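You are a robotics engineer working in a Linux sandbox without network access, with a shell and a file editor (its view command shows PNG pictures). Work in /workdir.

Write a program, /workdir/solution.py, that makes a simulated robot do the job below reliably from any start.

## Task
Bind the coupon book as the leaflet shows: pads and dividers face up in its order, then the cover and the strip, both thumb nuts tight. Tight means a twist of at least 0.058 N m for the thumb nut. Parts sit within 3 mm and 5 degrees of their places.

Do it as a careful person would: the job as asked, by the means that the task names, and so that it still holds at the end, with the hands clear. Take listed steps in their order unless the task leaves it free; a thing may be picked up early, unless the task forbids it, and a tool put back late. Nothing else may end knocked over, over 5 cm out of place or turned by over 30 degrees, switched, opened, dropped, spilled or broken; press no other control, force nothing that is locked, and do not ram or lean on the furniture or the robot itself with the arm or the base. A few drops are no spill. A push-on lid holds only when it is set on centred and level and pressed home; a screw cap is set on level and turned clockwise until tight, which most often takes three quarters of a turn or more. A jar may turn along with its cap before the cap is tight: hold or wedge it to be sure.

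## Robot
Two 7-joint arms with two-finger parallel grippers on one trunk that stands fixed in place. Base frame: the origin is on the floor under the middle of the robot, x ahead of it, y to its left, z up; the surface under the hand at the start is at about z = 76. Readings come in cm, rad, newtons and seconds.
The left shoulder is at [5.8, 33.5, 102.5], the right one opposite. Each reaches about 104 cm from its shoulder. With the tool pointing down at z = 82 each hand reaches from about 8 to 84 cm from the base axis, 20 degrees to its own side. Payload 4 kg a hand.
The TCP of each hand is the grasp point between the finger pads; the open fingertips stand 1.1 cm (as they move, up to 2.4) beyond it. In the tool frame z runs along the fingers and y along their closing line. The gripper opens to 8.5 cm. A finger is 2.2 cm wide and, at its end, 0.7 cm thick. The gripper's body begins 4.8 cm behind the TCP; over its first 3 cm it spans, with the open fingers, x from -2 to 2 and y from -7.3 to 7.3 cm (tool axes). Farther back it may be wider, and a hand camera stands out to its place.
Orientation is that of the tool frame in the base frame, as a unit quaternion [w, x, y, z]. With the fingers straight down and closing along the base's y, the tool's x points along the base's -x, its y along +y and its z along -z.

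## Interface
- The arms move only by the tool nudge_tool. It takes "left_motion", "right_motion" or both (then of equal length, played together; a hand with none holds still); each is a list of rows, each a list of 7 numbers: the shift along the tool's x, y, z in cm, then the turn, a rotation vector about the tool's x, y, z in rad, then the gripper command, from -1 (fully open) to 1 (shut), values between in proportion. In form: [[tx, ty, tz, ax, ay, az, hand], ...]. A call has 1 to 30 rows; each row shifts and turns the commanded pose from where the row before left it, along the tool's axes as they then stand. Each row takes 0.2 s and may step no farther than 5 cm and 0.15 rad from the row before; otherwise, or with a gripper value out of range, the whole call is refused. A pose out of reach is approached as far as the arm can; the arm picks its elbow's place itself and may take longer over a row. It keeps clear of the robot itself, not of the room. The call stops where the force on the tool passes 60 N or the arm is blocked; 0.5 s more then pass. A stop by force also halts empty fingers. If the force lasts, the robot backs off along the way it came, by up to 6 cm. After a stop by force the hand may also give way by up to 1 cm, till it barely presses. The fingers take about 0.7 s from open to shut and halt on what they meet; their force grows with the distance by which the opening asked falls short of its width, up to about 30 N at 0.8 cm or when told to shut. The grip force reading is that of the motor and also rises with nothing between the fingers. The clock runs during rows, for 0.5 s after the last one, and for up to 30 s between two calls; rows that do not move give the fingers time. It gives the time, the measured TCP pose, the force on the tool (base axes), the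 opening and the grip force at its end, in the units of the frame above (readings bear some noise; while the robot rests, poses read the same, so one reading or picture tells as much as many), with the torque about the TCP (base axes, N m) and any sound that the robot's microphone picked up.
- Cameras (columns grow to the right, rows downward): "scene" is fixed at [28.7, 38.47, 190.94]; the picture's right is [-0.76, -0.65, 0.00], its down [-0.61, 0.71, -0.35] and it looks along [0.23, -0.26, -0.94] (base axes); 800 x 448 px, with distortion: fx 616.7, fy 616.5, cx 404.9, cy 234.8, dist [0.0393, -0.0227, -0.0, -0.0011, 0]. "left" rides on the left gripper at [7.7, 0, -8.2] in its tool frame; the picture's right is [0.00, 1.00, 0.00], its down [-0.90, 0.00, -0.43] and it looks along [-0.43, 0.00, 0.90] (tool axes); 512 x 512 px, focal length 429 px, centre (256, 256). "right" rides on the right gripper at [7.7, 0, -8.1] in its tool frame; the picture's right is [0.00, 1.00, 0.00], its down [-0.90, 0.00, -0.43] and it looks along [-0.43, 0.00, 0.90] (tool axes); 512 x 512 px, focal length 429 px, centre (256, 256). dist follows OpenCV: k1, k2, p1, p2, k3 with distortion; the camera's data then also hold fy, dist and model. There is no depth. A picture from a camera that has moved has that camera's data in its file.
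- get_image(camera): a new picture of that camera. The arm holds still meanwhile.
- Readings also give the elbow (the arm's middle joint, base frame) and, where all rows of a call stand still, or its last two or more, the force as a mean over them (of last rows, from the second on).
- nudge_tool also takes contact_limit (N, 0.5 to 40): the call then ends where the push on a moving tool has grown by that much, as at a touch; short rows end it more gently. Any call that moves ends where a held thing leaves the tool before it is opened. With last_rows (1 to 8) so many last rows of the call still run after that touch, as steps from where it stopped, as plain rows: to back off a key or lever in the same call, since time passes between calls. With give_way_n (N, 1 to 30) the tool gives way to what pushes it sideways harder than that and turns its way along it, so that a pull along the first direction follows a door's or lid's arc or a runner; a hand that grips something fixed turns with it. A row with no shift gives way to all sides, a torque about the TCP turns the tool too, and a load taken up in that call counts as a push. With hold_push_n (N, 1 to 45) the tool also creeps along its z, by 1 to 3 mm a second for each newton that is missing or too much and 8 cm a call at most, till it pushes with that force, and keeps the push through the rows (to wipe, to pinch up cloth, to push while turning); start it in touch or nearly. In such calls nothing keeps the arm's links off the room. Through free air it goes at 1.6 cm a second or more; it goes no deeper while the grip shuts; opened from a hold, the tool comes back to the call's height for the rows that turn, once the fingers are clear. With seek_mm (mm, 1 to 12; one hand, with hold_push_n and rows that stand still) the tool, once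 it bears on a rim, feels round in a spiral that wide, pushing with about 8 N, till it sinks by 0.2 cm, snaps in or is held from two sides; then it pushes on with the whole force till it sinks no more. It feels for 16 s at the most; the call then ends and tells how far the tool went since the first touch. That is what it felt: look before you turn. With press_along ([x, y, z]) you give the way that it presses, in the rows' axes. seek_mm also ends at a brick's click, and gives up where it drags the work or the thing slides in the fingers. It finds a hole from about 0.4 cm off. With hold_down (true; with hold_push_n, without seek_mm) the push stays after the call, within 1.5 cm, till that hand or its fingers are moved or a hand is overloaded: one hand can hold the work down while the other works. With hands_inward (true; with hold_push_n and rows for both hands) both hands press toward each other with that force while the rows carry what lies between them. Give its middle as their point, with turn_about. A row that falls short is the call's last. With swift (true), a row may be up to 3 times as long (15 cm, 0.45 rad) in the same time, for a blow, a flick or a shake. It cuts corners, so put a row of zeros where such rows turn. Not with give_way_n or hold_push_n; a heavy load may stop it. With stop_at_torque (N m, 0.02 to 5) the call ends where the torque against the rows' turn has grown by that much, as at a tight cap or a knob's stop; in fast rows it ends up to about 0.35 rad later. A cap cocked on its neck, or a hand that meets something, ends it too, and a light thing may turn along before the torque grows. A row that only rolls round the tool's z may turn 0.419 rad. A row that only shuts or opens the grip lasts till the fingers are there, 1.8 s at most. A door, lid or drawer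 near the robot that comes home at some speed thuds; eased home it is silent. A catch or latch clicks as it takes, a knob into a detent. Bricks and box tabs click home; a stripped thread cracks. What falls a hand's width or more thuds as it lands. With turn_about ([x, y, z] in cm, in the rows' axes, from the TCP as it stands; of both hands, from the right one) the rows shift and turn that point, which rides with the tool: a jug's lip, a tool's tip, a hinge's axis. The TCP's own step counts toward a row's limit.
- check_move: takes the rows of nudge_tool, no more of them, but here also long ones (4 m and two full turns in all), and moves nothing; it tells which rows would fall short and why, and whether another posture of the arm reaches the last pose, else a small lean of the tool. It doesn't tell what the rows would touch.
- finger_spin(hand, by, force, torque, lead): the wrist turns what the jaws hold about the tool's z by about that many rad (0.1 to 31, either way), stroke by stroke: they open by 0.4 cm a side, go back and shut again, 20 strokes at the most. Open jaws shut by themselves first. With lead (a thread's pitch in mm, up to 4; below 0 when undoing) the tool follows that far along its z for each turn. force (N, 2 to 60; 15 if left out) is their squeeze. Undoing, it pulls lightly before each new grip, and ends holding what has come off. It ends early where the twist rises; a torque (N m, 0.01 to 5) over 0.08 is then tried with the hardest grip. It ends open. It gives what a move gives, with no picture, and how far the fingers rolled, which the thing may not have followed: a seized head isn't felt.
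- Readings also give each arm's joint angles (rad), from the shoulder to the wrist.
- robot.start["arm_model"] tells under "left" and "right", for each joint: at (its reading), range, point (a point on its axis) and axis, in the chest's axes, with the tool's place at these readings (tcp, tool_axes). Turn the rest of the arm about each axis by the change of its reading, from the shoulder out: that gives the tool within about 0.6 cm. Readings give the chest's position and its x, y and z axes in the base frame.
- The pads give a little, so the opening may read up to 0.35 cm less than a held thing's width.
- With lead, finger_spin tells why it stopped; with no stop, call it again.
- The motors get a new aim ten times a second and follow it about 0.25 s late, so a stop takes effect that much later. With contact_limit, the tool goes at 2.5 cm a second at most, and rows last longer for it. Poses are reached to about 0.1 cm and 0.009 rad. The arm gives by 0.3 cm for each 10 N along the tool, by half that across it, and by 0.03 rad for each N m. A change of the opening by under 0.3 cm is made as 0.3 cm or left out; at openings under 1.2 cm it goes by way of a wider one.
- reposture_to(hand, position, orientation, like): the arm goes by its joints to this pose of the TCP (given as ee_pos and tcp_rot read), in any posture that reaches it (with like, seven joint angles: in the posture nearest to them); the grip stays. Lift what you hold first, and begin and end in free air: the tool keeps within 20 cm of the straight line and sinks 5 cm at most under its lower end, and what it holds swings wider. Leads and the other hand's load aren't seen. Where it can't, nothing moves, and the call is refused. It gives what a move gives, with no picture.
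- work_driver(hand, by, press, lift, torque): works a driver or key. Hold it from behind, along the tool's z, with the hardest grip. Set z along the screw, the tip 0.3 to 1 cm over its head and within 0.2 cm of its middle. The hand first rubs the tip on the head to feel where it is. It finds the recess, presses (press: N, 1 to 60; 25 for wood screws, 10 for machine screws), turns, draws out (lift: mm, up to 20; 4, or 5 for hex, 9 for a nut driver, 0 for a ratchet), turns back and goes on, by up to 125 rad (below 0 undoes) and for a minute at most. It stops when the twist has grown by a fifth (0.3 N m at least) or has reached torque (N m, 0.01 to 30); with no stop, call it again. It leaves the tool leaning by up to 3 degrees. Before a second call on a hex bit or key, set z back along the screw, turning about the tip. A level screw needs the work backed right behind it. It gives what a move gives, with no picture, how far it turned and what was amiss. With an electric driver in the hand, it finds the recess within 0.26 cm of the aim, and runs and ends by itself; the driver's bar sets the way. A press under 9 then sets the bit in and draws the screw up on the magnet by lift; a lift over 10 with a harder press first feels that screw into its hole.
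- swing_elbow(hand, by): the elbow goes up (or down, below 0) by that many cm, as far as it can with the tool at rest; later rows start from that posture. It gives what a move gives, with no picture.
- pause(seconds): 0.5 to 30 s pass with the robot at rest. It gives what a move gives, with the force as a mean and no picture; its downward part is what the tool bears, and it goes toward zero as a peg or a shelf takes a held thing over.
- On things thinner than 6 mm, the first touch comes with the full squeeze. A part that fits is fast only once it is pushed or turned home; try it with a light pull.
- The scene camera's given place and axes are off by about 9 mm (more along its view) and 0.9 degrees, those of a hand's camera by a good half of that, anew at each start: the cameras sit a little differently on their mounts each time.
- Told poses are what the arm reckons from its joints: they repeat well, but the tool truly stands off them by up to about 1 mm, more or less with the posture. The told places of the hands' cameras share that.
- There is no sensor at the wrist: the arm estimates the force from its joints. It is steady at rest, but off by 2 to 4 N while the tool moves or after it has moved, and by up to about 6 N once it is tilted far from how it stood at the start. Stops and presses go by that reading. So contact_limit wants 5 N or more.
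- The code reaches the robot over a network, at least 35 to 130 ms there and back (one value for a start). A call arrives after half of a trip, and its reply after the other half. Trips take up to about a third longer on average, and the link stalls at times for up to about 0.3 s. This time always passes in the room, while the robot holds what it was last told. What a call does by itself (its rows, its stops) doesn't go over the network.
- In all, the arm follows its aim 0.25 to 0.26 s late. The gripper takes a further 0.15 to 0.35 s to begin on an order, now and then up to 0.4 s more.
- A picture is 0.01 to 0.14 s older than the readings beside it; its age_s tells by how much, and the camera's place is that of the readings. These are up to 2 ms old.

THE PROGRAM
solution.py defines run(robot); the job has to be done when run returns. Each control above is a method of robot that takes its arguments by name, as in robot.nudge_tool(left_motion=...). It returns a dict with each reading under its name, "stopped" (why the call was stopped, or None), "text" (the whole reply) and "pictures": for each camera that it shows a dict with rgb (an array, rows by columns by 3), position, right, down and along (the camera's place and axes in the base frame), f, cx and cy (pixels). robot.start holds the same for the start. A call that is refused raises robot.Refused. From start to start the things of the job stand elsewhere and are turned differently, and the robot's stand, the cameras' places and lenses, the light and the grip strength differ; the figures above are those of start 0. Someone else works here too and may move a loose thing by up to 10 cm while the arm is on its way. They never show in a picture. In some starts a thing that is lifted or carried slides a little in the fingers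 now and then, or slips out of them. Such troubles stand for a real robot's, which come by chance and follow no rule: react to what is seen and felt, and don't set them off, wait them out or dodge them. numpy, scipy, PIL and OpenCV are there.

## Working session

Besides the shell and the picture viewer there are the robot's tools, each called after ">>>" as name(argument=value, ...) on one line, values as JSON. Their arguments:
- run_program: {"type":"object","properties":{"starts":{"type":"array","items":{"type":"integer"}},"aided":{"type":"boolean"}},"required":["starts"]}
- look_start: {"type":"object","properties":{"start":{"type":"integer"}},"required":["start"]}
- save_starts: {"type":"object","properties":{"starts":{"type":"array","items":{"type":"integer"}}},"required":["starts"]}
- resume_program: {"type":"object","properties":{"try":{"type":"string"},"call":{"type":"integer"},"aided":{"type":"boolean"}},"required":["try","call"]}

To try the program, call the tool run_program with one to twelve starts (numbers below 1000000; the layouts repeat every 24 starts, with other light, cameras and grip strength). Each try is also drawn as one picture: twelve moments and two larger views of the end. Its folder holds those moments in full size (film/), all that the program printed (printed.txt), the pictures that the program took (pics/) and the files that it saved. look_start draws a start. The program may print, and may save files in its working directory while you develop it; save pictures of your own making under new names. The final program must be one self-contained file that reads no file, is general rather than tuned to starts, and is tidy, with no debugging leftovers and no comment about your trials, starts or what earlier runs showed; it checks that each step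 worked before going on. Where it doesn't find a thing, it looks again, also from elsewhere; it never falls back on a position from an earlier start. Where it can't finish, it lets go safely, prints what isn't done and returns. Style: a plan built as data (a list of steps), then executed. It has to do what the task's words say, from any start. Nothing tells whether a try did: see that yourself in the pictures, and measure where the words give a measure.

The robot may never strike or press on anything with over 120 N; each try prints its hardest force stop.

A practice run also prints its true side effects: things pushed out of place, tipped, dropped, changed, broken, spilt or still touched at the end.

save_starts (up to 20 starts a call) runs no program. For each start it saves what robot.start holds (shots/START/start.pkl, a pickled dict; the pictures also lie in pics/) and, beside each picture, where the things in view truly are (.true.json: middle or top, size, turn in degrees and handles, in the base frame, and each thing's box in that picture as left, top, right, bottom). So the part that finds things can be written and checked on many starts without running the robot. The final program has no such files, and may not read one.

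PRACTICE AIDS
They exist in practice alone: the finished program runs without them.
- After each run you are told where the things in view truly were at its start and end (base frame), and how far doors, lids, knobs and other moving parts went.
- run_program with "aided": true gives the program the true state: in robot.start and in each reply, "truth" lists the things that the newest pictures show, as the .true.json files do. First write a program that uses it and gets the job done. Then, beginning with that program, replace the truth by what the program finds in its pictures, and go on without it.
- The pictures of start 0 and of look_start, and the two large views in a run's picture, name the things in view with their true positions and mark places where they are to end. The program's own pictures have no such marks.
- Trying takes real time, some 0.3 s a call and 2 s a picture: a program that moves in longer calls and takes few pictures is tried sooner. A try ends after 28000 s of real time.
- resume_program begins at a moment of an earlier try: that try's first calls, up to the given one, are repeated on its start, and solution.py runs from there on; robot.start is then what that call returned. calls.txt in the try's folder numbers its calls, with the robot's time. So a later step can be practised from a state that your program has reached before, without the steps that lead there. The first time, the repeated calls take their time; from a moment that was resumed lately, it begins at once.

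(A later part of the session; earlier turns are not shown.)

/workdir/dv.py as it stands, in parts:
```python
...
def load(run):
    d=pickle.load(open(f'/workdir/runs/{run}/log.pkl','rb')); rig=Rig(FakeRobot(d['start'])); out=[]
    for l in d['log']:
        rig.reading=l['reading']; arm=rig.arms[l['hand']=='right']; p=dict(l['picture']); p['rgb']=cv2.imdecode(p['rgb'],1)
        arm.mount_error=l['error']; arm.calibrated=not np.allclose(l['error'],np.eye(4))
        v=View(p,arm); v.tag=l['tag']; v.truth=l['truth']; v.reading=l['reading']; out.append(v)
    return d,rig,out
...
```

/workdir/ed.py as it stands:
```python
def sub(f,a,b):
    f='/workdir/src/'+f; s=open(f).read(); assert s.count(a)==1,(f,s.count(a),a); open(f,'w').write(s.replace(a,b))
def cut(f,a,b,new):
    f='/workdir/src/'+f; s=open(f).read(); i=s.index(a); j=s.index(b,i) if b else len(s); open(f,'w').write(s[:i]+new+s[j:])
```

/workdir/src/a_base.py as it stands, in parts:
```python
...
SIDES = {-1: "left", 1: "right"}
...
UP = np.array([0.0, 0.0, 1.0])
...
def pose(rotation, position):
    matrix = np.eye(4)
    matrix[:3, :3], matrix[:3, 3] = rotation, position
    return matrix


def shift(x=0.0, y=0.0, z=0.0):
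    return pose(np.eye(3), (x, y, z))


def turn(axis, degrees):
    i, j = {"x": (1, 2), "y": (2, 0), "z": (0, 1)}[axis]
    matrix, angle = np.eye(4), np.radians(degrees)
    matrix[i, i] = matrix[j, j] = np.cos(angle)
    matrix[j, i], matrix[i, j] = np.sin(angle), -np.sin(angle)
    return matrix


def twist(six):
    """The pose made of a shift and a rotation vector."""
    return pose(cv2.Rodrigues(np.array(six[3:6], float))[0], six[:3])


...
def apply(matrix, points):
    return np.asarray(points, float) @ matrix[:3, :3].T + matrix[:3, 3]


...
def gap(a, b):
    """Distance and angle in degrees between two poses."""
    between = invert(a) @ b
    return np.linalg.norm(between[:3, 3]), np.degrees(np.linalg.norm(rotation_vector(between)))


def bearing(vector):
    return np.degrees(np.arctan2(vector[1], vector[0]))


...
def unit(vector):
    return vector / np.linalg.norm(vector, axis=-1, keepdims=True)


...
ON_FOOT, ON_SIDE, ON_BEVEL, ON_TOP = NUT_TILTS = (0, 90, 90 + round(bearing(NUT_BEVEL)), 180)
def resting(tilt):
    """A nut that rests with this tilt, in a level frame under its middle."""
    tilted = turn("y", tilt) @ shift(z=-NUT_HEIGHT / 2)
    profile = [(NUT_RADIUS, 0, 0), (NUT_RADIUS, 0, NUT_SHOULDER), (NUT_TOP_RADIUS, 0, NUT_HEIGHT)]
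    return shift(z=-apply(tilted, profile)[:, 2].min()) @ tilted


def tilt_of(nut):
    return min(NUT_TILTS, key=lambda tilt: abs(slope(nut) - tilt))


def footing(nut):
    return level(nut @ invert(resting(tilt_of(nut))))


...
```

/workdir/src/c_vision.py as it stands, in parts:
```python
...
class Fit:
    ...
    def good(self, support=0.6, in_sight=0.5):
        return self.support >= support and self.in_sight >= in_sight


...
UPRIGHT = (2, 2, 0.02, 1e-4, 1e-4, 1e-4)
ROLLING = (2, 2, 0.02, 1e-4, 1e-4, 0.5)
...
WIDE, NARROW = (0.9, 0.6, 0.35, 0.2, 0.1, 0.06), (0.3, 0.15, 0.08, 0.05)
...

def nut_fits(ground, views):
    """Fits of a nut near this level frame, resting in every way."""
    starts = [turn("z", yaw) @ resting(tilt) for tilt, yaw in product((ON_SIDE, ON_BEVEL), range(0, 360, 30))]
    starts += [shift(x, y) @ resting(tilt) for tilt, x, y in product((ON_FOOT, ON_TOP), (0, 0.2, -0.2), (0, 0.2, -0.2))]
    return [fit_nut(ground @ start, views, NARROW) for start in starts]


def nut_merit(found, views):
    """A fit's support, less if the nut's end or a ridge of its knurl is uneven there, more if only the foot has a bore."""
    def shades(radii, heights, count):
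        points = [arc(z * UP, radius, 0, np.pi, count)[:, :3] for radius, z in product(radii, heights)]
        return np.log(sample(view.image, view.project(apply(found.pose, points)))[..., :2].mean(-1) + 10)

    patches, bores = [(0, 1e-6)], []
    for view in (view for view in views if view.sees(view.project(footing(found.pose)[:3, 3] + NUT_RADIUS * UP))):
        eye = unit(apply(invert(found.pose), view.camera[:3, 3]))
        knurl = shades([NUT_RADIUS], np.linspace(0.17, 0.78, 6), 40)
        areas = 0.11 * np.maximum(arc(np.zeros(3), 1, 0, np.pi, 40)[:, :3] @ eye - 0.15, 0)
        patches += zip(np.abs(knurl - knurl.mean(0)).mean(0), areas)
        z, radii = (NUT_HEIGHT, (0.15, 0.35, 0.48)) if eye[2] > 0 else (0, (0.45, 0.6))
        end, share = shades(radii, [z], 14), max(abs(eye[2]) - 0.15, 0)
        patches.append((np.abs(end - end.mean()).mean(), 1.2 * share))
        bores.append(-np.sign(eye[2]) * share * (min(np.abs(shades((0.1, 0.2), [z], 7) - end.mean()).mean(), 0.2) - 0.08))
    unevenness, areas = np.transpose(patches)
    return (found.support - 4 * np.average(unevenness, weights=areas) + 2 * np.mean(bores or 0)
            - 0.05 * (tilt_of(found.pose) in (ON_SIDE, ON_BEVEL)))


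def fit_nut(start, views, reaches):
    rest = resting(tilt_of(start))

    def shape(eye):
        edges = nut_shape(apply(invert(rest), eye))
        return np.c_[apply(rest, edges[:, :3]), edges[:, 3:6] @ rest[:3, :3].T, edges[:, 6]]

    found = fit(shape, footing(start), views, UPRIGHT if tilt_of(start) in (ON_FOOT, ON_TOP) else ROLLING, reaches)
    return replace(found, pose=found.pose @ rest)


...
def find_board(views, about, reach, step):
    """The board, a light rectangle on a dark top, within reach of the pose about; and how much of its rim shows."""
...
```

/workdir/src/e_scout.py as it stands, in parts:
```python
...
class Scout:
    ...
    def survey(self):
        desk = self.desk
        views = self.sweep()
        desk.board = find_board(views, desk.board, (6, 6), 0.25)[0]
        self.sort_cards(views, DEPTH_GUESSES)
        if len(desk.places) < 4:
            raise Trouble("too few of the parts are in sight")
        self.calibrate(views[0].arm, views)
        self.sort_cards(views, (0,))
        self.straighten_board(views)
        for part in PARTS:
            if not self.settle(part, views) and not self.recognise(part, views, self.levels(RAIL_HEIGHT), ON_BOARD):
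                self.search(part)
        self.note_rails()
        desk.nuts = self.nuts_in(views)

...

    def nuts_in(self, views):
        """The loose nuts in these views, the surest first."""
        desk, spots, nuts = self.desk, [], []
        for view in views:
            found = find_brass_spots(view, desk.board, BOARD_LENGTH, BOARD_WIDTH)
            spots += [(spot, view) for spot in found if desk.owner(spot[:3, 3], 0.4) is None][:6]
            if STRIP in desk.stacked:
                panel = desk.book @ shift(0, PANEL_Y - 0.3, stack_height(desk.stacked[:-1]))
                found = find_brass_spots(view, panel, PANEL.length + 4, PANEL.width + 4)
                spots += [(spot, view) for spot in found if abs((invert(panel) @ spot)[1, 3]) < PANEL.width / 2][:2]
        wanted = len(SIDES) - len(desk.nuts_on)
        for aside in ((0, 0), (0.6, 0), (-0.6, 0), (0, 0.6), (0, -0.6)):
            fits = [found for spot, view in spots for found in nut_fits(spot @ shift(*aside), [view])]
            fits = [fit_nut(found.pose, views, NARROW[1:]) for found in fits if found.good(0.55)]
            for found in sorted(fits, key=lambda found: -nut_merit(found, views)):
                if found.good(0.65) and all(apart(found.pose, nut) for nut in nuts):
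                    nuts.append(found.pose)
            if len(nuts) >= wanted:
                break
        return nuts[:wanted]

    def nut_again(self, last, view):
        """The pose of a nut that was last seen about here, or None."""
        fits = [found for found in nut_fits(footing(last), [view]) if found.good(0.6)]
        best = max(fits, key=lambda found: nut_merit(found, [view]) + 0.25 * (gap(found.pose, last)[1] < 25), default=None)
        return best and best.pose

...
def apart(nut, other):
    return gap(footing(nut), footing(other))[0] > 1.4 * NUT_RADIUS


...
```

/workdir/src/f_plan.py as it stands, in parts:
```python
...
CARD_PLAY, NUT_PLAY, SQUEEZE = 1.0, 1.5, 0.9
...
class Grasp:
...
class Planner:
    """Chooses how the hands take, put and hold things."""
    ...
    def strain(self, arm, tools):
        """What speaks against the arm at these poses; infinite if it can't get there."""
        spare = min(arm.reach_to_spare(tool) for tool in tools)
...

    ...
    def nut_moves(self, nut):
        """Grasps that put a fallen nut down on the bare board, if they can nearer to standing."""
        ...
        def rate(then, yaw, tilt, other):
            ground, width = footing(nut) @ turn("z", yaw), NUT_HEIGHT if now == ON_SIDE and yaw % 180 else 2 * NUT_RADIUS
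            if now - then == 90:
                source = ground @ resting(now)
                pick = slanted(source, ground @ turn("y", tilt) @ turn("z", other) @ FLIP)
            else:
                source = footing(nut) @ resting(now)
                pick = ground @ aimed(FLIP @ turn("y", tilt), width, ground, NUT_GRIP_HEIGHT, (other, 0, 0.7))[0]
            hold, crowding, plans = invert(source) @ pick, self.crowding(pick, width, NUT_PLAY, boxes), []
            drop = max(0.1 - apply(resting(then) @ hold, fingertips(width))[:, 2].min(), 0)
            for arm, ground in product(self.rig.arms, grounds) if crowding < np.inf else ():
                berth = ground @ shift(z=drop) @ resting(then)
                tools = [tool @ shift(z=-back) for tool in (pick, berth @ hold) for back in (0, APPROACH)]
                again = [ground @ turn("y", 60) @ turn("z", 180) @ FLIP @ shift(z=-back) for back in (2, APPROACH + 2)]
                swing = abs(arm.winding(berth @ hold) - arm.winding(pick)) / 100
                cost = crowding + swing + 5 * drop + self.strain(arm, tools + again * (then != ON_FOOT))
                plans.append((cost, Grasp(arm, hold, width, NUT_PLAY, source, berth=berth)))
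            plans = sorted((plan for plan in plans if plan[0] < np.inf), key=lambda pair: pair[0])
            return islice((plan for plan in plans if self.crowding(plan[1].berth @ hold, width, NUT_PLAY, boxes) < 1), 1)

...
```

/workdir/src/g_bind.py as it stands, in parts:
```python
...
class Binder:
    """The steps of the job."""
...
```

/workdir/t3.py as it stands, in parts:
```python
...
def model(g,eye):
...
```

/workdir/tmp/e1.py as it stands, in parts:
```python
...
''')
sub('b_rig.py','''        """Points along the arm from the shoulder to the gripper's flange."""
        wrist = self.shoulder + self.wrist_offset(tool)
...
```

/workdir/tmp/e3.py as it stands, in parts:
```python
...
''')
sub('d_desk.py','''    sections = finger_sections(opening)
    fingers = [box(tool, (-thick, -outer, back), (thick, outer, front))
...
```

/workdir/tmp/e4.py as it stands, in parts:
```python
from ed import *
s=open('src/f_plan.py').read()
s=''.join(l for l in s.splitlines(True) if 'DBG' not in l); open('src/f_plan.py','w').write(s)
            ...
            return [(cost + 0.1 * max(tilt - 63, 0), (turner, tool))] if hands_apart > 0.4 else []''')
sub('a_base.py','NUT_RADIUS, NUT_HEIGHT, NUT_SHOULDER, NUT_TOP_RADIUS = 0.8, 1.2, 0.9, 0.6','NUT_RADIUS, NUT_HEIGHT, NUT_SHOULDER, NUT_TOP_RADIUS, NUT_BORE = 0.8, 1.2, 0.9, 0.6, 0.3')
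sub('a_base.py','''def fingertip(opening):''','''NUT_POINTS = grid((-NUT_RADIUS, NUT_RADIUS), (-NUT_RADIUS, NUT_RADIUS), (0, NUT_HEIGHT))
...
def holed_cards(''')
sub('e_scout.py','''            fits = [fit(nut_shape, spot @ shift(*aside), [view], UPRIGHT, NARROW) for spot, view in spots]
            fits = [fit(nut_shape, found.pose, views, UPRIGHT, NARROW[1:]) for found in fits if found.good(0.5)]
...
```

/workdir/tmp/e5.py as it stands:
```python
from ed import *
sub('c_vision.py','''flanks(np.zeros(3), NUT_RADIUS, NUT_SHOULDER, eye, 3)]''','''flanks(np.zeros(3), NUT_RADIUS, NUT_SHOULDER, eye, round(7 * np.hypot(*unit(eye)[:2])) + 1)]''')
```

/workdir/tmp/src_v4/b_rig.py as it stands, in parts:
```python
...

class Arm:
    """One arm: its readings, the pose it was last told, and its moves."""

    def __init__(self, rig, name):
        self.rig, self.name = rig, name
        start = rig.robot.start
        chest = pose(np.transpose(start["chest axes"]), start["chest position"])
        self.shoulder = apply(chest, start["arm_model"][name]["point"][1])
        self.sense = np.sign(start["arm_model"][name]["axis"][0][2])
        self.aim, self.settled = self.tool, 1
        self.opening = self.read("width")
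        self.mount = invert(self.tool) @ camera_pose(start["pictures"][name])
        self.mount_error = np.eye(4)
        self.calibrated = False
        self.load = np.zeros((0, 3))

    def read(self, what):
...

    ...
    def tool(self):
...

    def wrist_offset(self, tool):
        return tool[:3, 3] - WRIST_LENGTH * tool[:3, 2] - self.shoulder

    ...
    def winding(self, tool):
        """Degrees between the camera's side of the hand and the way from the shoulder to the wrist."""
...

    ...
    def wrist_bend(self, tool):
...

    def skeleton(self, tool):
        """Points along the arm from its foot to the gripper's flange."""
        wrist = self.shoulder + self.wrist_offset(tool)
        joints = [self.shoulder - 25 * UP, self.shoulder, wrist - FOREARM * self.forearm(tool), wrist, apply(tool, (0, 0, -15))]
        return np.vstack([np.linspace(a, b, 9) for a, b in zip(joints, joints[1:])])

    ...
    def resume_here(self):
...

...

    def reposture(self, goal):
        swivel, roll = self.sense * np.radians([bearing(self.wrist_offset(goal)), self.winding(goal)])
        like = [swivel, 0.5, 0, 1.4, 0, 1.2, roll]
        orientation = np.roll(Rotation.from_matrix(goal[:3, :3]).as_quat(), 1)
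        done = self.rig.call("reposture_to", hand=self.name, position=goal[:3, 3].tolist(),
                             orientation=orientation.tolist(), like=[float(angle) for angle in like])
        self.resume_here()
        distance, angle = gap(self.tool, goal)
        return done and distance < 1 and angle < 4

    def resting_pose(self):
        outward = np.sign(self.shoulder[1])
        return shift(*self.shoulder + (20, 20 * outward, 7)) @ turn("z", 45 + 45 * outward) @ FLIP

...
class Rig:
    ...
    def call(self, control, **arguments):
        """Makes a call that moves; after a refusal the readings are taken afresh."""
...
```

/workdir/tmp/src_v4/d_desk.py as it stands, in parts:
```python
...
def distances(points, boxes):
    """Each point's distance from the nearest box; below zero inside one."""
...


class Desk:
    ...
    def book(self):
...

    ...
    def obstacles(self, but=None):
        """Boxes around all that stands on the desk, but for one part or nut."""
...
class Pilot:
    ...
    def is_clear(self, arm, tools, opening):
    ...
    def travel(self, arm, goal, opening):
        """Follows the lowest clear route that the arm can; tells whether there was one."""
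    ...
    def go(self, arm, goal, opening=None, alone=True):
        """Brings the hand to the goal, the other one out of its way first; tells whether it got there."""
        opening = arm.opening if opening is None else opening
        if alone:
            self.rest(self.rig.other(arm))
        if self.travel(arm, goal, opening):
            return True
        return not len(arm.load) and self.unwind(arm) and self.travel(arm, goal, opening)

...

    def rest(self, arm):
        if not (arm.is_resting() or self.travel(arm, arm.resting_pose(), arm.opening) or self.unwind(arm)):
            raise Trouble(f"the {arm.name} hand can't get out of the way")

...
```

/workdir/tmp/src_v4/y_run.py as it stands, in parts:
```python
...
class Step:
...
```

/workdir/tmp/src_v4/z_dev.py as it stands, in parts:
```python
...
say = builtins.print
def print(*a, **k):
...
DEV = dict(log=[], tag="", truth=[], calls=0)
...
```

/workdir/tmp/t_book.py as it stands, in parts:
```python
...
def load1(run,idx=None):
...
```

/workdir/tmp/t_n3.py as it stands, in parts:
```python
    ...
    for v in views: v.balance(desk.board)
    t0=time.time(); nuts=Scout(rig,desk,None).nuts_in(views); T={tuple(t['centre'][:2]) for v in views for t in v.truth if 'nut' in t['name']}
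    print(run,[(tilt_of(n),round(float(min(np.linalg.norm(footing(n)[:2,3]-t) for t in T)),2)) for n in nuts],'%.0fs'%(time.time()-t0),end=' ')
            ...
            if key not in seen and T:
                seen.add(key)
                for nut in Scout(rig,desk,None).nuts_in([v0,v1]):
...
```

View /workdir/tmp/a.png

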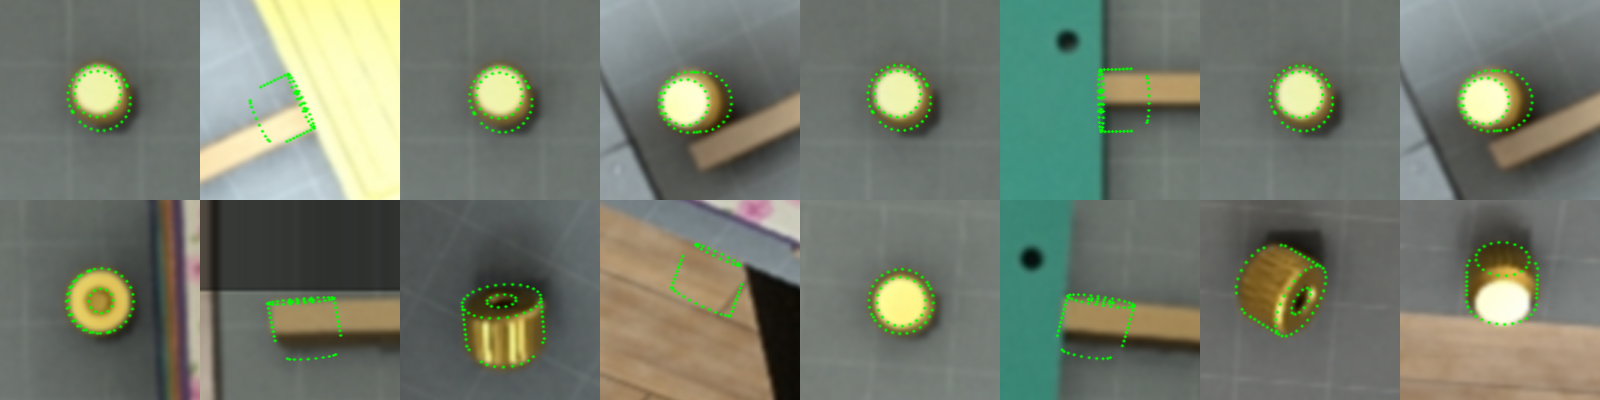

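```bash
cd /workdir; PYTHONPATH=. python - <<'E'
from ed import *
cut('c_vision.py','def nut_fits(ground, views):','def nut_merit','''def nut_fits(ground, views, tilts=NUT_TILTS):
    """Fits of a nut near this level frame, resting with any of these tilts."""
    beside = [shift(x, y) for x, y in product((0, 0.2, -0.2), repeat=2)]
    around = [turn("z", yaw) for yaw in range(0, 360, 30)]
    return [fit_nut(ground @ start @ resting(tilt), views, NARROW) for tilt in tilts for start in (around if tilt % 180 else beside)]


''')
sub('c_vision.py',''' + 2 * np.mean(bores or 0)
            - 0.05 * (tilt_of(found.pose) in (ON_SIDE, ON_BEVEL)))''',''' + 2 * np.mean(bores or 0) - 0.05 * rolls(found.pose)''')
sub('c_vision.py','return (found.support - 4','return found.support - 4')
sub('c_vision.py','UPRIGHT if tilt_of(start) in (ON_FOOT, ON_TOP) else ROLLING','ROLLING if rolls(start) else UPRIGHT')
sub('a_base.py','def footing(nut):','''def rolls(nut):
    return tilt_of(nut) in (ON_SIDE, ON_BEVEL)


def footing(nut):''')
sub('e_scout.py','desk.nuts = self.nuts_in(views)','desk.nuts = self.nuts_in(views, [ON_FOOT])')
sub('e_scout.py','def nuts_in(self, views):','def nuts_in(self, views, tilts=NUT_TILTS):')
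cut('e_scout.py','''        wanted = len(SIDES) - len(desk.nuts_on)''','    def nut_again','''        wanted = len(SIDES) - len(desk.nuts_on)
        for aside in ((0, 0), (0.6, 0), (-0.6, 0), (0, 0.6), (0, -0.6)):
            fits = [found for spot, view in spots for found in nut_fits(spot @ shift(*aside), [view], tilts) if found.good(0.55)]
            fits = [fit_nut(found.pose, views, NARROW[1:]) for found in fits]
            for merit, found in sorted(((nut_merit(found, views), found) for found in fits), key=lambda pair: -pair[0]):
                if found.good(0.75 if rolls(found.pose) else 0.65) and merit > 0.3 and all(apart(found.pose, nut) for nut in nuts):
                    nuts.append(found.pose)
            if len(nuts) >= min(wanted, 1 if desk.lost_nut is not None else 2):
                break
        return nuts[:wanted]

''')
sub('e_scout.py','if len(nuts) >= min(wanted, 1 if desk.lost_nut is not None else 2):','if len(nuts) >= (wanted if desk.lost_nut is None else 1):')
E
sed -i 's/nuts=Scout(rig,desk,None).nuts_in(views);/nuts=Scout(rig,desk,None).nuts_in(views,[0]);/; s/seen.add(key)$/seen.add(key); desk.lost_nut=np.eye(4)/' tmp/t_n3.py
export OMP_NUM_THREADS=1; (nohup sh -c 'python tmp/t_n3.py 0 > /tmp/o0 2>&1; python tmp/t_n3.py 1 > /tmp/o1 2>&1' >/dev/null 2>&1 &) ; cat kin.py; python - <<'E'
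import pickle,numpy as np
np.set_printoptions(precision=2,suppress=True,linewidth=200)
st=pickle.load(open('/workdir/shots/0/start.pkl','rb'))
for h in ('left','right'):
    m=st['arm_model'][h]; print(h,np.array(m['range']).tolist(),np.array(m['at']))
print(np.array(m['axis']),np.array(m['point']))
E
for s in 1 22 10 15 8; do echo == $s; grep -n "cannot follow\|fell short\|call \|put down\|grasp " runs/029_start$s/dev.txt | awk '{k=$0; sub(/^[0-9]+:/,"",k); print}' | cut -c1-175 > /tmp/l$s; done; grep -n "2.2  1.8  2.6" /tmp/l1 | head -2
```

```text
import numpy as np
from scipy.spatial.transform import Rotation as Rot
def skew(a): return np.array([[0,-a[2],a[1]],[a[2],0,-a[0]],[-a[1],a[0],0]])
class Kin:
    def __init__(s,start,h):
        m=start['arm_model'][h]; s.at=np.array(m['at']); s.lim=np.array(m['range'])
        C=np.array(start['chest axes']).T; c=np.array(start['chest position'])
        s.pt=np.array(m['point'])@C.T+c; s.ax=np.array(m['axis'])@C.T; s.ax/=np.linalg.norm(s.ax,axis=1)[:,None]
        s.tcp=C@np.array(m['tcp'])+c; s.R=Rot.from_matrix(C@np.array(m['tool_axes']).T).as_matrix()
        s.K=[skew(a) for a in s.ax]; s.K2=[k@k for k in s.K]
    def fk(s,q):
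        R=np.eye(3);t=np.zeros(3);P=np.empty((7,3));A=np.empty((7,3))
        for i in range(7):
            P[i]=R@s.pt[i]+t;A[i]=R@s.ax[i];d=q[i]-s.at[i]
            R=R@(np.eye(3)+np.sin(d)*s.K[i]+(1-np.cos(d))*s.K2[i]); t=P[i]-R@s.pt[i]
        return R@s.tcp+t,R@s.R,P,A
    def ik(s,p,R,q0,n=60):
        q=np.array(q0,float)
        for _ in range(n):
            x,Q,P,A=s.fk(q)
            e=np.r_[(p-x)/30,Rot.from_matrix(R@Q.T).as_rotvec()]
            if np.abs(e).max()<2e-4: return q,True
            J=np.vstack([np.cross(A,x-P).T/30,A.T])
            dq=J.T@np.linalg.solve(J@J.T+1e-3*np.eye(6),e)
            q=np.clip(q+dq*min(1,0.3/np.abs(dq).max()),s.lim[:,0],s.lim[:,1])
        return q,False
left [[-3.05433, 3.05433], [-2.19911, 2.19911], [-3.05433, 3.05433], [0.03491, 2.53073], [-3.05433, 3.05433], [-2.04204, 2.04204], [-3.05433, 3.05433]] [-0.46  0.41  0.43  1.37 -0.17  1.4  -2.25]
right [[-3.05433, 3.05433], [-2.19911, 2.19911], [-3.05433, 3.05433], [0.03491, 2.53073], [-3.05433, 3.05433], [-2.04204, 2.04204], [-3.05433, 3.05433]] [-0.64  0.31 -1.26  1.54  0.3   1.51  2.51]
[[ 0.    0.    1.  ]
 [ 0.6   0.8   0.  ]
 [-0.24  0.18 -0.95]
 [-0.55  0.78  0.29]
 [-0.81 -0.59  0.06]
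 [-0.59  0.81  0.  ]
 [-0.   -0.    1.  ]] [[  6.   -33.   -12.84]
 [  5.68 -33.43   0.  ]
 [ 10.44 -37.78  20.04]
 [ 15.23 -41.11  40.26]
 [ 31.72 -28.4   39.16]
 [ 40.27 -22.18  38.51]
 [ 40.26 -22.16  21.77]]
== 1
== 22
== 10
== 15
== 8
13:88:   cannot follow left [ 25.83  53.49 109.48] -> [53.95  5.46 99.02] wind 45 97 spare 11.9 [ 0.4  0.7  2.2  1.8  2.6 -1.8 -2.9]
14:90:   call reposture_to left 0 [ 25.79  53.42 109.46] F [0.1, -1.1, -0.3] w 3.07 0.1 q [ 0.4  0.7  2.2  1.8  2.6 -1.8 -2.9] t 308.0 None []
```

```bash
cd /workdir; for s in 10 15; do echo == $s; grep -v "While\|cannot follow\|classes\|direction\|found\|in hand\|change\|book\|grip " runs/029_start$s/dev.txt | grep "call \|fell\|put down\|REFUSED" | cut -c1-165 | head -12; grep "cannot follow" runs/029_start$s/dev.txt | awk '{k=$0; sub(/.*spare [-0-9.]+/,"",k); if (!(k in s)) {s[k]=1; print}}' | head -12 | cut -c1-150; done; python - <<'E'
import pickle,numpy as np,glob
np.set_printoptions(precision=1,suppress=True,linewidth=200)
for s in (10,15,8,1):
    d=pickle.load(open(f'/workdir/runs/029_start{s}/log.pkl','rb')); last={}
    print(s)
    for i,l in enumerate(d['log']):
        h=l['hand']; q=np.array(l['reading'][h+'_joint angles'])
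        odd=(q[1]<0,q[5]<0,abs(q[2])>1.6,abs(q[4])>1.9)
        if odd!=last.get(h,(False,)*4): print('  ',i,l['tag'][-10:],h,q)
        last[h]=odd
E
```

```text
== 10
   REFUSED nudge_tool row 8 steps farther than a row can; nothing moved
   fell short right (np.float64(63.63524665307174), np.float64(66.35749551758347)) [-1.4 -1.2 -2.1  2.2 -0.3 -0.5 -1. ]
   call reposture_to left 0 [ 26.04  53.37 109.65] F [0.7, 2.1, -0.5] w 8.53 0.1 q [-2.2  0.3 -1.8  1.7 -2.8 -1.5  1.9] t 317.7 None []
   put down 1 -> 1 [62.57  5.33 76.57] 75 tool -1.0 [([62.5, 5.1, 77.4], 90), ([55.0, 0.4, 77.2], 180)]
   call reposture_to left 0 [ 26.13  53.45 109.51] F [0.2, 0.4, -1.2] w 3.08 0.2 q [-1.  -0.1 -0.2  1.8 -0.   1.4 -0.8] t 353.8 None []
   put down 1 -> 1 [60.44  7.45 76.57] 105 tool -1.0 [([60.6, 7.6, 77.4], 90), ([55.0, 0.4, 77.2], 180)]
   put down 1 -> 0 [50.55 -2.45 77.06] 45 tool -0.5 [([50.6, -2.4, 77.2], 0), ([55.0, 0.4, 77.2], 180)]
   cannot follow left [67.27  5.47 92.85] -> [63.02  6.17 87.36] wind 10 -76 spare 7.7 [ 0.3  1.1 -0.6  0.6 -2.6 -1.6  2.8]
   cannot follow left [62.56  5.31 84.41] -> [64.8  13.68 82.88] wind 102 -110 spare 6.8 [ 0.1  1.1 -0.9  1.  -2.4 -1.3  1. ]
   cannot follow left [50.03 -1.8  81.39] -> [51.61 -5.64 81.94] wind -89 -80 spare 11.5 [ 2.6 -1.9  1.4  1.7  1.2  0.9  0.8]
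   cannot follow right [51.08 -7.16 98.8 ] -> [52.52 -1.58 92.68] wind 98 9 spare 12.3 [ 3.  -0.6  2.5  1.4  3.1 -1.2 -1.5]
== 15
   put down 1 -> 0 [63.97 18.14 77.06] -75 tool -0.5 [([53.6, 7.0, 77.4], 90), ([64.0, 18.0, 77.2], 0)]
   put down 1 -> 0 [54.08  8.23 77.25] -135 tool -0.7 [([54.1, 8.2, 77.2], 0), ([67.7, 15.7, 77.4], 90)]
   call reposture_to right 0 [ 26.04 -53.56 109.53] F [-0.1, 0.6, -0.3] w 3.12 0.0 q [-0.7 -0.1  0.1  1.8  0.   1.4  0.8] t 286.3 None []
   cannot follow right [ 26.07 -53.55 109.47] -> [59.23 -0.1  86.3 ] wind 45 -65 spare 4.3 [ 1.4 -0.9  0.9  1.8 -2.4 -1.9  2.7]
   cannot follow left [54.94  2.23 81.74] -> [55.74  7.86 81.75] wind 113 111 spare 18.5 [-2.1 -1.1 -2.8  1.1 -2.7 -1.3  1.1]
   cannot follow left [53.86  1.53 99.02] -> [59.7   2.54 92.87] wind 96 9 spare 7.0 [-2.2 -0.7 -2.9  1.1 -2.9 -1.3  1.5]
10
   19 es:glances right [-2.6 -0.7 -2.5  1.2  2.3 -1.6 -1.1]
   27 s:pick_nut left [ 0.5  0.9 -0.   2.4 -0.1 -1.2 -0. ]
   28 s:pick_nut left [ 1.1  1.1  0.1  1.4 -2.  -1.2  0.7]
   29 s:pick_nut left [ 0.5  0.9  0.   2.4 -0.  -1.2 -0. ]
   30 es:glances left [ 1.1  1.   1.3  0.8 -0.6  1.6 -1.2]
   32 s:pick_nut left [ 1.   0.9  0.2  2.3 -0.7 -0.9 -0.2]
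   35 es:glances left [ 0.7  0.8  0.   0.8 -2.7 -1.5  1.5]
   37 s:pick_nut left [ 0.7  0.9 -0.2  2.2 -0.9 -1.2  0.2]
   39 s:pick_nut left [ 1.2  1.1  0.4  1.2 -2.4 -1.2  0.9]
   44 s:pick_nut left [-0.4  1.5 -1.1  0.9  0.1  1.3  1.8]
   45 s:pick_nut left [ 0.1  1.1 -0.7  2.4 -0.5 -1.4  0.5]
   47 es:glances left [ 1.   0.9  0.8  0.9 -0.2  1.5 -1.4]
   54 es:glances right [-0.1  0.9 -0.9  1.1  0.2  1.3  1.3]
   57 es:glances right [ 0.2  0.6 -0.2  1.3  2.8 -1.3 -1.4]
   59 s:pick_nut left [ 2.5 -2.   1.3  1.7  1.2  1.2  0.8]
   62 es:glances right [ 3.  -0.6  2.5  1.4  3.1 -1.2 -1.5]
15
   26 s:pick_nut left [ 0.5  0.7 -0.6  2.3  1.9  1.  -2.6]
   27 games:_pnd left [-0.2  1.4 -1.1  0.8  0.4  1.6 -1.2]
   34 es:glances left [-1.8 -1.1 -1.6  1.1 -0.7  1.5 -1. ]
   36 s:pick_nut left [-1.8 -0.9 -2.6  2.4 -0.5 -0.9 -0.5]
   37 s:pick_nut left [-1.9 -0.9 -2.8  1.4 -2.5 -1.   1.1]
8
   16 es:glances left [-2.2 -0.2 -2.5  2.   0.4  1.1 -2. ]
   19 es:glances left [-1.2 -0.4 -1.5  2.1  0.1  1.1 -1.6]
   20 es:glances left [-2.3 -0.2 -2.1  2.1 -0.2  0.9  0.2]
   21 s:pick_nut left [-2.2  1.6 -1.3  2.3  0.7  0.7  1.3]
   24 es:glances left [ 1.2  0.5  1.6  2.  -0.1  1.1 -1.3]
   25 es:glances left [ 0.2  0.3  0.9  2.  -0.3  1.   0.2]
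   44 s:pick_nut right [ 0.8  0.8 -0.2  1.8 -1.9  0.3  2.4]
   47 s:pick_nut right [ 1.1  1.1 -0.9  1.   1.3  1.4  1.4]
   48 s:pick_nut right [ 0.9  1.2 -0.9  2.   2.5  1.4 -2.3]
   49 s:pick_nut right [ 1.3  1.2 -0.5  0.7  1.   1.5  1.4]
1
   28 es:glances left [ 1.3  1.2  1.8  1.2 -0.9  1.6 -0.9]
   29 es:glances left [ 0.9  1.   1.3  1.1 -1.   1.6  0.4]
   30 s:pick_nut left [ 1.5  1.   0.7  2.5 -0.6 -0.8 -0.7]
   33 es:glances left [ 0.3  0.7 -0.8  1.4  1.   1.4 -2.3]
   39 s:pick_nut left [ 0.8  0.9 -0.4  2.3  1.9  1.4 -3. ]
   40 es:glances left [ 0.4  0.7 -0.6  1.2  0.8  1.5 -2. ]
   45 s:pick_nut right [ 2.5 -1.6  1.7  1.8  1.1  0.5  0.6]
   47 es:glances left [-1.8 -1.  -1.7  1.2 -0.6  1.4 -1. ]
   51 s:pick_nut left [-1.5 -1.  -2.4  2.2 -1.1 -0.4 -0.3]
   52 es:glances left [-2.3 -0.7 -2.8  1.2 -2.9 -1.3  1.5]
```

```bash
cd /workdir; PYTHONPATH=. python - <<'E'
from ed import *
sub('b_rig.py','''        self.shoulder = apply(chest, start["arm_model"][name]["point"][1])
        self.sense = np.sign(start["arm_model"][name]["axis"][0][2])
''','''        model = start["arm_model"][name]
        self.joints = list(zip(model["at"], apply(chest, model["point"]), unit(np.array(model["axis"])) @ chest[:3, :3].T))
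        self.model_tool = chest @ pose(Rotation.from_matrix(np.transpose(model["tool_axes"])).as_matrix(), model["tcp"])
        self.shoulder, self.sense = self.joints[1][1], np.sign(self.joints[0][2][2])
''')
sub('b_rig.py','''    def wrist_offset(self, tool):''','''    def tool_at(self, angles):
        moved_by = np.eye(4)
        for angle, (at, point, axis) in zip(angles, self.joints):
            moved_by = moved_by @ twist(np.r_[point, (angle - at) * axis]) @ shift(*-point)
        return moved_by @ self.model_tool

    def is_twisted(self):
        """Whether the wrist is bent backward or the upper arm is wound up."""
        angles = self.read("joint angles")
        return angles[5] < 0 or abs(angles[0] + angles[2]) > 3.3

    def wrist_offset(self, tool):''')
sub('b_rig.py','''    def skeleton(self, tool):''','''    def bends_down(self, tool):
        """Whether the wrist bends downward or sideways from the forearm, well away from straight."""
        forearm = self.forearm(tool)
        downward = unit(forearm[2] * forearm - UP)
        return tool[:3, 2] @ downward > -0.15 and self.wrist_bend(tool) > 30

    def skeleton(self, tool):''')
cut('b_rig.py','    def reposture(self, goal):','    def resting_pose','''    def plain_angles(self, tool):
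        swivel, roll = self.sense * np.radians([bearing(self.wrist_offset(tool)), self.winding(tool)])
        return np.array([swivel, 0.5, 0, 1.4, 0, 1.2, roll])

    def reposture(self, goal, like):
        orientation = np.roll(Rotation.from_matrix(goal[:3, :3]).as_quat(), 1)
        done = self.rig.call("reposture_to", hand=self.name, position=goal[:3, 3].tolist(),
                             orientation=orientation.tolist(), like=like.tolist())
        self.resume_here()
        distance, angle = gap(self.tool, goal)
        return done and distance < 1 and angle < 4

''')
sub('b_rig.py','''class Arm:''','''def postures(corners, step):
    """Joint angles along a way through these corners, at most step apart."""
    return [angles for a, b in zip(corners, corners[1:]) for angles in np.linspace(a, b, 2 + int(np.abs(b - a).max() / step))[1:]]


class Arm:''')
cut('d_desk.py','''        if self.travel(arm, goal, opening):
            return True
        return not len''','    def rest(self, arm):','''        if len(arm.load):
            return self.travel(arm, goal, opening)
        if not arm.is_twisted() and self.travel(arm, goal, opening):
            return True
        self.unwind(arm)
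        return self.travel(arm, goal, opening)

    def unwind(self, arm):
        """Takes the arm back from the desk and into its plainest posture; tells whether it could."""
        home = arm.resting_pose()
        ways_back = [home] + [shift(*share * (home[:3, 3] - arm.aim[:3, 3])) @ arm.aim for share in (1, 0.7, 0.4)]
        if any(self.travel(arm, tool, arm.opening) for tool in ways_back):
            if arm.reposture(home, arm.plain_angles(home)) and not arm.is_twisted():
                return True
        return self.untwist(arm, arm.plain_angles(home)) and arm.reposture(home, arm.plain_angles(home))

    def untwist(self, arm, plain):
        """Joint by joint: raises the arm high over the desk, then rights the wrist, then the shoulder."""
        now = np.array(arm.read("joint angles"))
        raised = np.r_[now[0], 0, now[2], 1.2, now[4:]]
        righted = [np.r_[raised[:4], 0, 1.8, plain[6]], np.r_[plain[0], 0, 0, 1.2, 0, 1.8, plain[6]]]
        for first in (raised, np.r_[raised[:2], now[2:]], np.r_[now[:3], raised[3:]]):
            corners = [now, first, raised, *righted]
            if self.is_clear(arm, [arm.tool_at(angles) for angles in postures(corners, 0.03)], arm.opening):
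                return all(arm.reposture(arm.tool_at(angles), angles) for angles in postures(corners, 0.6))
        return False

''')
sub('f_plan.py','''                cost = crowding + swing + 5 * drop + self.strain(arm, tools + again * (then != ON_FOOT))
                plans.append((cost, Grasp(arm, hold, width, NUT_PLAY, source, berth=berth)))
            plans = sorted((plan for plan in plans if plan[0] < np.inf), key=lambda pair: pair[0])
''','''                tools += again * (then != ON_FOOT)
                cost = crowding + swing + 5 * drop + self.strain(arm, tools)
                if cost < np.inf and all(arm.bends_down(tool) for tool in tools):
                    plans.append((cost, Grasp(arm, hold, width, NUT_PLAY, source, berth=berth)))
            plans.sort(key=lambda pair: pair[0])
''')
E
cat > tmp/x_tw.py <<'E'

ODD = [[0.4,0.7,2.2,1.8,2.6,-1.8,-2.9],[3.0,-0.6,2.5,1.4,3.0,-1.2,-1.5],[-2.2,-0.7,-2.9,1.1,-2.9,-1.3,1.5],[2.5,-1.6,1.3,1.7,1.2,1.2,0.8],[0.5,0.8,0,2.4,-0.1,-1.2,0],[1.4,-0.9,0.9,1.8,-2.4,-1.9,2.7],[0.3,1.0,-0.6,0.6,-2.6,-1.6,2.8]]
HAND = [0,1,0,0,0,1,0]
def games(self):
    self.scout.find_board()
    for arm in self.rig.arms: self.pilot.rest(arm)
    for q, h in zip(ODD, HAND):
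        arm = self.rig.arms[h]; q = np.array(q); now = np.array(arm.read("joint angles")); t0 = time.time()
        print("FK error", gap(arm.tool_at(now), arm.tool))
        while arm.tool_at(q)[2, 3] < 93: q[1] *= 0.9
        corners = [now, np.r_[now[0],0,now[2],1.2,0,1.8,now[6]], np.r_[q[0],0,q[2],1.2,0,1.8,q[6]], np.r_[q[0],0,q[2],1.2,q[4:]], q]
        if not self.pilot.is_clear(arm, [arm.tool_at(a) for a in postures(corners, 0.03)], arm.opening): say("not clear"); continue
        ok = all(arm.reposture(arm.tool_at(a), a) for a in postures(corners, 0.6))
        there = np.round(arm.read("joint angles"), 1); print("NOW UNWIND")
        done = self.pilot.unwind(arm) if DEV.get("whole") else self.pilot.untwist(arm, arm.plain_angles(arm.resting_pose())) and arm.reposture(arm.resting_pose(), arm.plain_angles(arm.resting_pose()))
        say(arm.name, ok, there, "->", done, np.round(arm.read("joint angles"), 1), "%.0f s" % (time.time() - t0))
Binder.games = games
PLAN = [Step("games", "games", (), 1)]
DEV["limit"] = 420
E
./mk.sh tmp/x_tw.py; cat /tmp/o0 /tmp/o1
```

```text
2308 solution.py
028_start1 [(0, 0.08), (0, 0.06)] 5s n 0
028_start15 [(0, 0.12), (0, 0.09)] 5s n 0
028_start17 [(0, 0.06), (0, 0.03)] 12s n 1
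028_start20 [(0, 0.09), (0, 0.04)] 5s n 0
028_start22 [(0, 0.0), (0, 0.06)] 5s n 0
028_start3 [(0, 0.23), (0, 0.14)] 4s n 0
029_start1 [(0, 0.06), (0, 0.07)] 5s n 6
028_start12 [(0, 0.03), (0, 0.12)] 23s n 0
028_start16 [(0, 0.03), (0, 0.04)] 25s n 0
028_start19 [(0, 0.08), (0, 0.12)] 26s n 1
028_start21 [(0, 0.08), (0, 0.06)] 22s n 2
028_start23 [(0, 0.04), (0, 0.12)] 23s n 1
028_start8 [(0, 0.11), (0, 0.07)] 21s n 0
029_start10 [(0, 0.05), (0, 0.07)] 25s n 14
029_start15 [(0, 0.12), (0, 0.11)] 26s n 8
029_start17 [(0, 0.06), (90, 19.27)] 21s BAD 17 0 124 19.0 n 11
029_start22 [(0, 0.03), (0, 0.04)] 28s BAD 17 0 90 0.3 n 12
029_start8 [(0, 0.09), (0, 0.03)] 23s n 14
```

>>> run_program(starts=[10,1], aided=true)

```text
start 10: the program ran to its end; ended at 213 s after 89 calls; force stops 0; side effects: none; picture: runs/030_start10/film.png
truly, at the start (base frame, cm): blue coupon pad middle [48.1, -15.5, 77.7], turned -135.0 degrees; teal tab divider middle [73.1, 9.5, 77.5], turned -135.0 degrees; green coupon pad middle [91.4, 15.4, 77.7], turned -135.0 degrees; brown tab divider middle [42.2, -33.8, 77.5], turned -135.0 degrees; yellow coupon pad middle [36.4, -27.2, 77.7], turned -135.0 degrees; red tab divider middle [78.6, 27.3, 77.5], turned -135.0 degrees; orange coupon pad middle [67.4, 16.1, 77.7], turned -135.0 degrees; white tab divider middle [53.8, -22.1, 77.5], turned -135.0 degrees; pink coupon pad middle [85.2, 21.6, 77.7], turned -135.0 degrees; floral front cover middle [41.9, -9.4, 77.5], turned -135.0 degrees; binding strip middle [79.7, 3.8, 77.5], turned -135.0 degrees; thumb nut middle [69.5, -8.1, 77.2], turned -32.0 degrees; thumb nut middle [61.6, 0.4, 77.2], turned -111.0 degrees; box lid middle [50.2, -44.5, 85.7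], turned -135.0 degrees; gift box middle [50.2, -44.5, 80.8], turned -135.0 degrees; blue card offcut middle [62.9, -37.5, 76.0], turned -73.0 degrees
truly, at the end (base frame, cm): blue coupon pad middle [48.1, -15.5, 77.7], turned -135.0 degrees; teal tab divider middle [73.1, 9.5, 77.5], turned -135.0 degrees; green coupon pad middle [91.4, 15.4, 77.7], turned -135.0 degrees; brown tab divider middle [42.2, -33.8, 77.5], turned -135.0 degrees; yellow coupon pad middle [36.4, -27.2, 77.7], turned -135.0 degrees; red tab divider middle [78.6, 27.3, 77.5], turned -135.0 degrees; orange coupon pad middle [67.4, 16.1, 77.7], turned -135.0 degrees; white tab divider middle [53.8, -22.1, 77.5], turned -135.0 degrees; pink coupon pad middle [85.2, 21.6, 77.7], turned -135.0 degrees; floral front cover middle [41.9, -9.4, 77.5], turned -135.0 degrees; binding strip middle [79.7, 3.8, 77.5], turned -135.0 degrees; thumb nut middle [69.5, -8.1, 77.2], turned -32.0 degrees; thumb nut middle [61.6, 0.4, 77.2], turned -111.0 degrees; box lid middle [50.2, -44.5, 85.7], turned -135.0 degrees; gift box middle [50.2, -44.5, 80.8], turned -135.0 degrees
left True [ 0.4  0.7  2.2  1.8  2.6 -1.8 -2.9] -> True [-0.9 -0.1 -0.1  1.8 -0.   1.4 -0.8] 117 s
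right True [ 3.  -0.6  2.5  1.4  3.  -1.2 -1.5] -> True [-0.8 -0.1 -0.   1.8 -0.   1.4  0.8] 154 s
CRASH ^^^^^^^^^^^^^^^^^^^^^^^^^^^^^^^^^^^^^^^^^^^^^
  File "solution.py", line 2208, in dev_call
    if time.time() - T0 > DEV.get("limit", 6600): raise RuntimeError("out of real time")
                                                  ^^^^^^^^^^^^^^^^^^^^^^^^^^^^^^^^^^^^^^
RuntimeError: out of real time

start 1: the program ran to its end; ended at 216 s after 91 calls; force stops 0; side effects: none; picture: runs/030_start1/film.png
truly, at the start (base frame, cm): blue coupon pad middle [48.1, -8.5, 77.7], turned -135.0 degrees; teal tab divider middle [73.1, 16.6, 77.5], turned -135.0 degrees; green coupon pad middle [91.4, 22.5, 77.7], turned -135.0 degrees; brown tab divider middle [42.1, -26.7, 77.5], turned -135.0 degrees; yellow coupon pad middle [36.4, -20.1, 77.7], turned -135.0 degrees; red tab divider middle [78.6, 34.4, 77.5], turned -135.0 degrees; orange coupon pad middle [67.4, 23.1, 77.7], turned -135.0 degrees; white tab divider middle [53.8, -15.1, 77.5], turned -135.0 degrees; pink coupon pad middle [85.2, 28.7, 77.7], turned -135.0 degrees; floral front cover middle [41.9, -2.3, 77.5], turned -135.0 degrees; binding strip middle [79.7, 10.8, 77.5], turned -135.0 degrees; thumb nut middle [60.7, 16.8, 77.2], turned -7.0 degrees; thumb nut middle [68.4, -3.2, 77.2], turned 56.0 degrees; box lid middle [50.2, -37.5, 85.7], turned -135.0 degrees; gift box middle [50.2, -37.5, 80.8], turned -135.0 degrees; blue card offcut middle [62.9, -30.4, 76.0], turned -73.0 degrees
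truly, at the end (base frame, cm): blue coupon pad middle [48.1, -8.5, 77.7], turned -135.0 degrees; teal tab divider middle [73.1, 16.6, 77.5], turned -135.0 degrees; green coupon pad middle [91.4, 22.5, 77.7], turned -135.0 degrees; brown tab divider middle [42.1, -26.7, 77.5], turned -135.0 degrees; yellow coupon pad middle [36.4, -20.1, 77.7], turned -135.0 degrees; red tab divider middle [78.6, 34.4, 77.5], turned -135.0 degrees; orange coupon pad middle [67.4, 23.1, 77.7], turned -135.0 degrees; white tab divider middle [53.8, -15.1, 77.5], turned -135.0 degrees; pink coupon pad middle [85.2, 28.7, 77.7], turned -135.0 degrees; floral front cover middle [41.9, -2.3, 77.5], turned -135.0 degrees; binding strip middle [79.7, 10.8, 77.5], turned -135.0 degrees; thumb nut middle [60.7, 16.8, 77.2], turned -7.0 degrees; thumb nut middle [68.4, -3.2, 77.2], turned 56.0 degrees; box lid middle [50.2, -37.5, 85.7], turned -135.0 degrees; gift box middle [50.2, -37.5, 80.8], turned -135.0 degrees
left True [ 0.4  0.7  2.2  1.8  2.6 -1.8 -2.9] -> True [-1.1 -0.1 -0.3  1.8 -0.   1.4 -0.7] 118 s
right True [ 3.  -0.6  2.5  1.4  3.  -1.2 -1.5] -> True [-0.8 -0.1 -0.   1.8  0.   1.4  0.8] 152 s
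CRASH ^^^^^^^^^^^^^^^^^^^^^^^^^^^^^^^^^^^^^^^^^^^^^
  File "solution.py", line 2208, in dev_call
    if time.time() - T0 > DEV.get("limit", 6600): raise RuntimeError("out of real time")
                                                  ^^^^^^^^^^^^^^^^^^^^^^^^^^^^^^^^^^^^^^
RuntimeError: out of real time
```

```bash
cd /workdir; grep "FK error\|REFUSED" runs/030_start10/dev.txt | head -5; cat /tmp/o0 | tail -4;  cat > tmp/t_n5.py <<'E'
__name__='x'; exec(open('/workdir/tmp/t_book.py').read())
rng=np.random.default_rng(0)
for run in ('028_start17','028_start8','028_start22','028_start3','028_start20','028_start12'):
    d,rig,get=load1(run); L=d['log']; i=next(i for i,l in enumerate(L) if l['tag'].endswith('pick_nut')); v,desk,S=get(i)
    for a in rig.arms: a.calibrated=True
    pl=Planner(rig,desk); out=[]; t0=time.time()
    for tilt in (90,124,180,90,124,180):
        for _ in range(50):
            g=desk.book@shift(rng.uniform(-9,9),rng.uniform(-9,-4.5))@turn('z',rng.uniform(0,360)); g[2,3]=76.6
            if distances(g[None,:3,3],desk.obstacles())[0]>1.2: break
        nut=g@resting(tilt); seq=[tilt]; desk.nuts=[]
        while tilt_of(nut) and len(seq)<6:
            m=next(iter(pl.nut_moves(nut)),None)
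            if m is None: seq.append('NONE'); break
            f=footing(m.berth); seq.append('%d%s(%.1f)'%(tilt_of(m.berth),m.arm.name[0],f[2,3]-76.6)); nut=shift(z=76.6-f[2,3])@m.berth
        out.append('>'.join(map(str,seq)))
    print(run,' | '.join(out),'%.0fs'%(time.time()-t0),flush=True)
E
timeout 400 python tmp/t_n5.py
```

```text
FK error (np.float64(0.08526439445501938), np.float64(0.07995622162773296))
FK error (np.float64(0.09546157236336622), np.float64(0.1321113368402309))
FK error (np.float64(0.05200004882619651), np.float64(0.1538534876527667))
029_start13 [(0, 0.01), (0, 0.01)] 5s n 12
029_start16 [(0, 0.03), (0, 0.01)] 5s n 10
029_start20 [(0, 0.03), (0, 0.08)] 5s n 10
029_start5 [(0, 0.11), (0, 0.12)] 5s BAD 57 112 90 0.2 n 18
028_start17 90>90r(-0.0)>0r(0.6) | 124>90r(-0.0)>0r(0.4) | 180>180r(-0.0)>180r(-0.0)>180r(-0.0)>180r(-0.0)>180r(-0.0) | 90>0l(0.6) | 124>90r(-0.0)>0r(0.4) | 180>180r(-0.0)>180r(-0.0)>180r(-0.0)>180r(-0.0)>180r(-0.0) 132s
028_start8 90>90l(-0.0)>0l(0.5) | 124>NONE | 180>90l(0.1)>0l(0.5) | 90>90r(-0.0)>0r(0.5) | 124>90l(-0.0)>0l(0.5) | 180>90l(0.1)>0l(0.5) 11s
028_start22 90>NONE | 124>90l(0.1)>0l(0.6) | 180>90l(0.2)>0l(0.7) | 90>90l(0.1)>0l(0.6) | 124>90l(0.2)>0l(0.7) | 180>90l(0.4)>0l(0.7) 10s
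028_start3 90>90l(0.0)>0l(0.5) | 124>90l(0.0)>0l(0.5) | 180>90l(0.2)>0l(0.5) | 90>0l(0.5) | 124>90l(0.6)>0l(0.5) | 180>90l(0.2)>0l(0.5) 7s
028_start20 90>90l(0.2)>0l(0.6) | 124>90l(0.2)>0l(0.8) | 180>90l(0.3)>0l(0.6) | 90>0r(0.6) | 124>90l(0.2)>0l(0.6) | 180>90l(0.3)>0l(0.6) 9s
028_start12 90>90l(-0.1)>0l(0.6) | 124>NONE | 180>90l(0.1)>0l(0.4) | 90>90r(-0.1)>0l(0.5) | 124>90l(0.3)>90l(-0.1)>0l(0.6) | 180>90l(0.1)>0l(0.4) 6s
```

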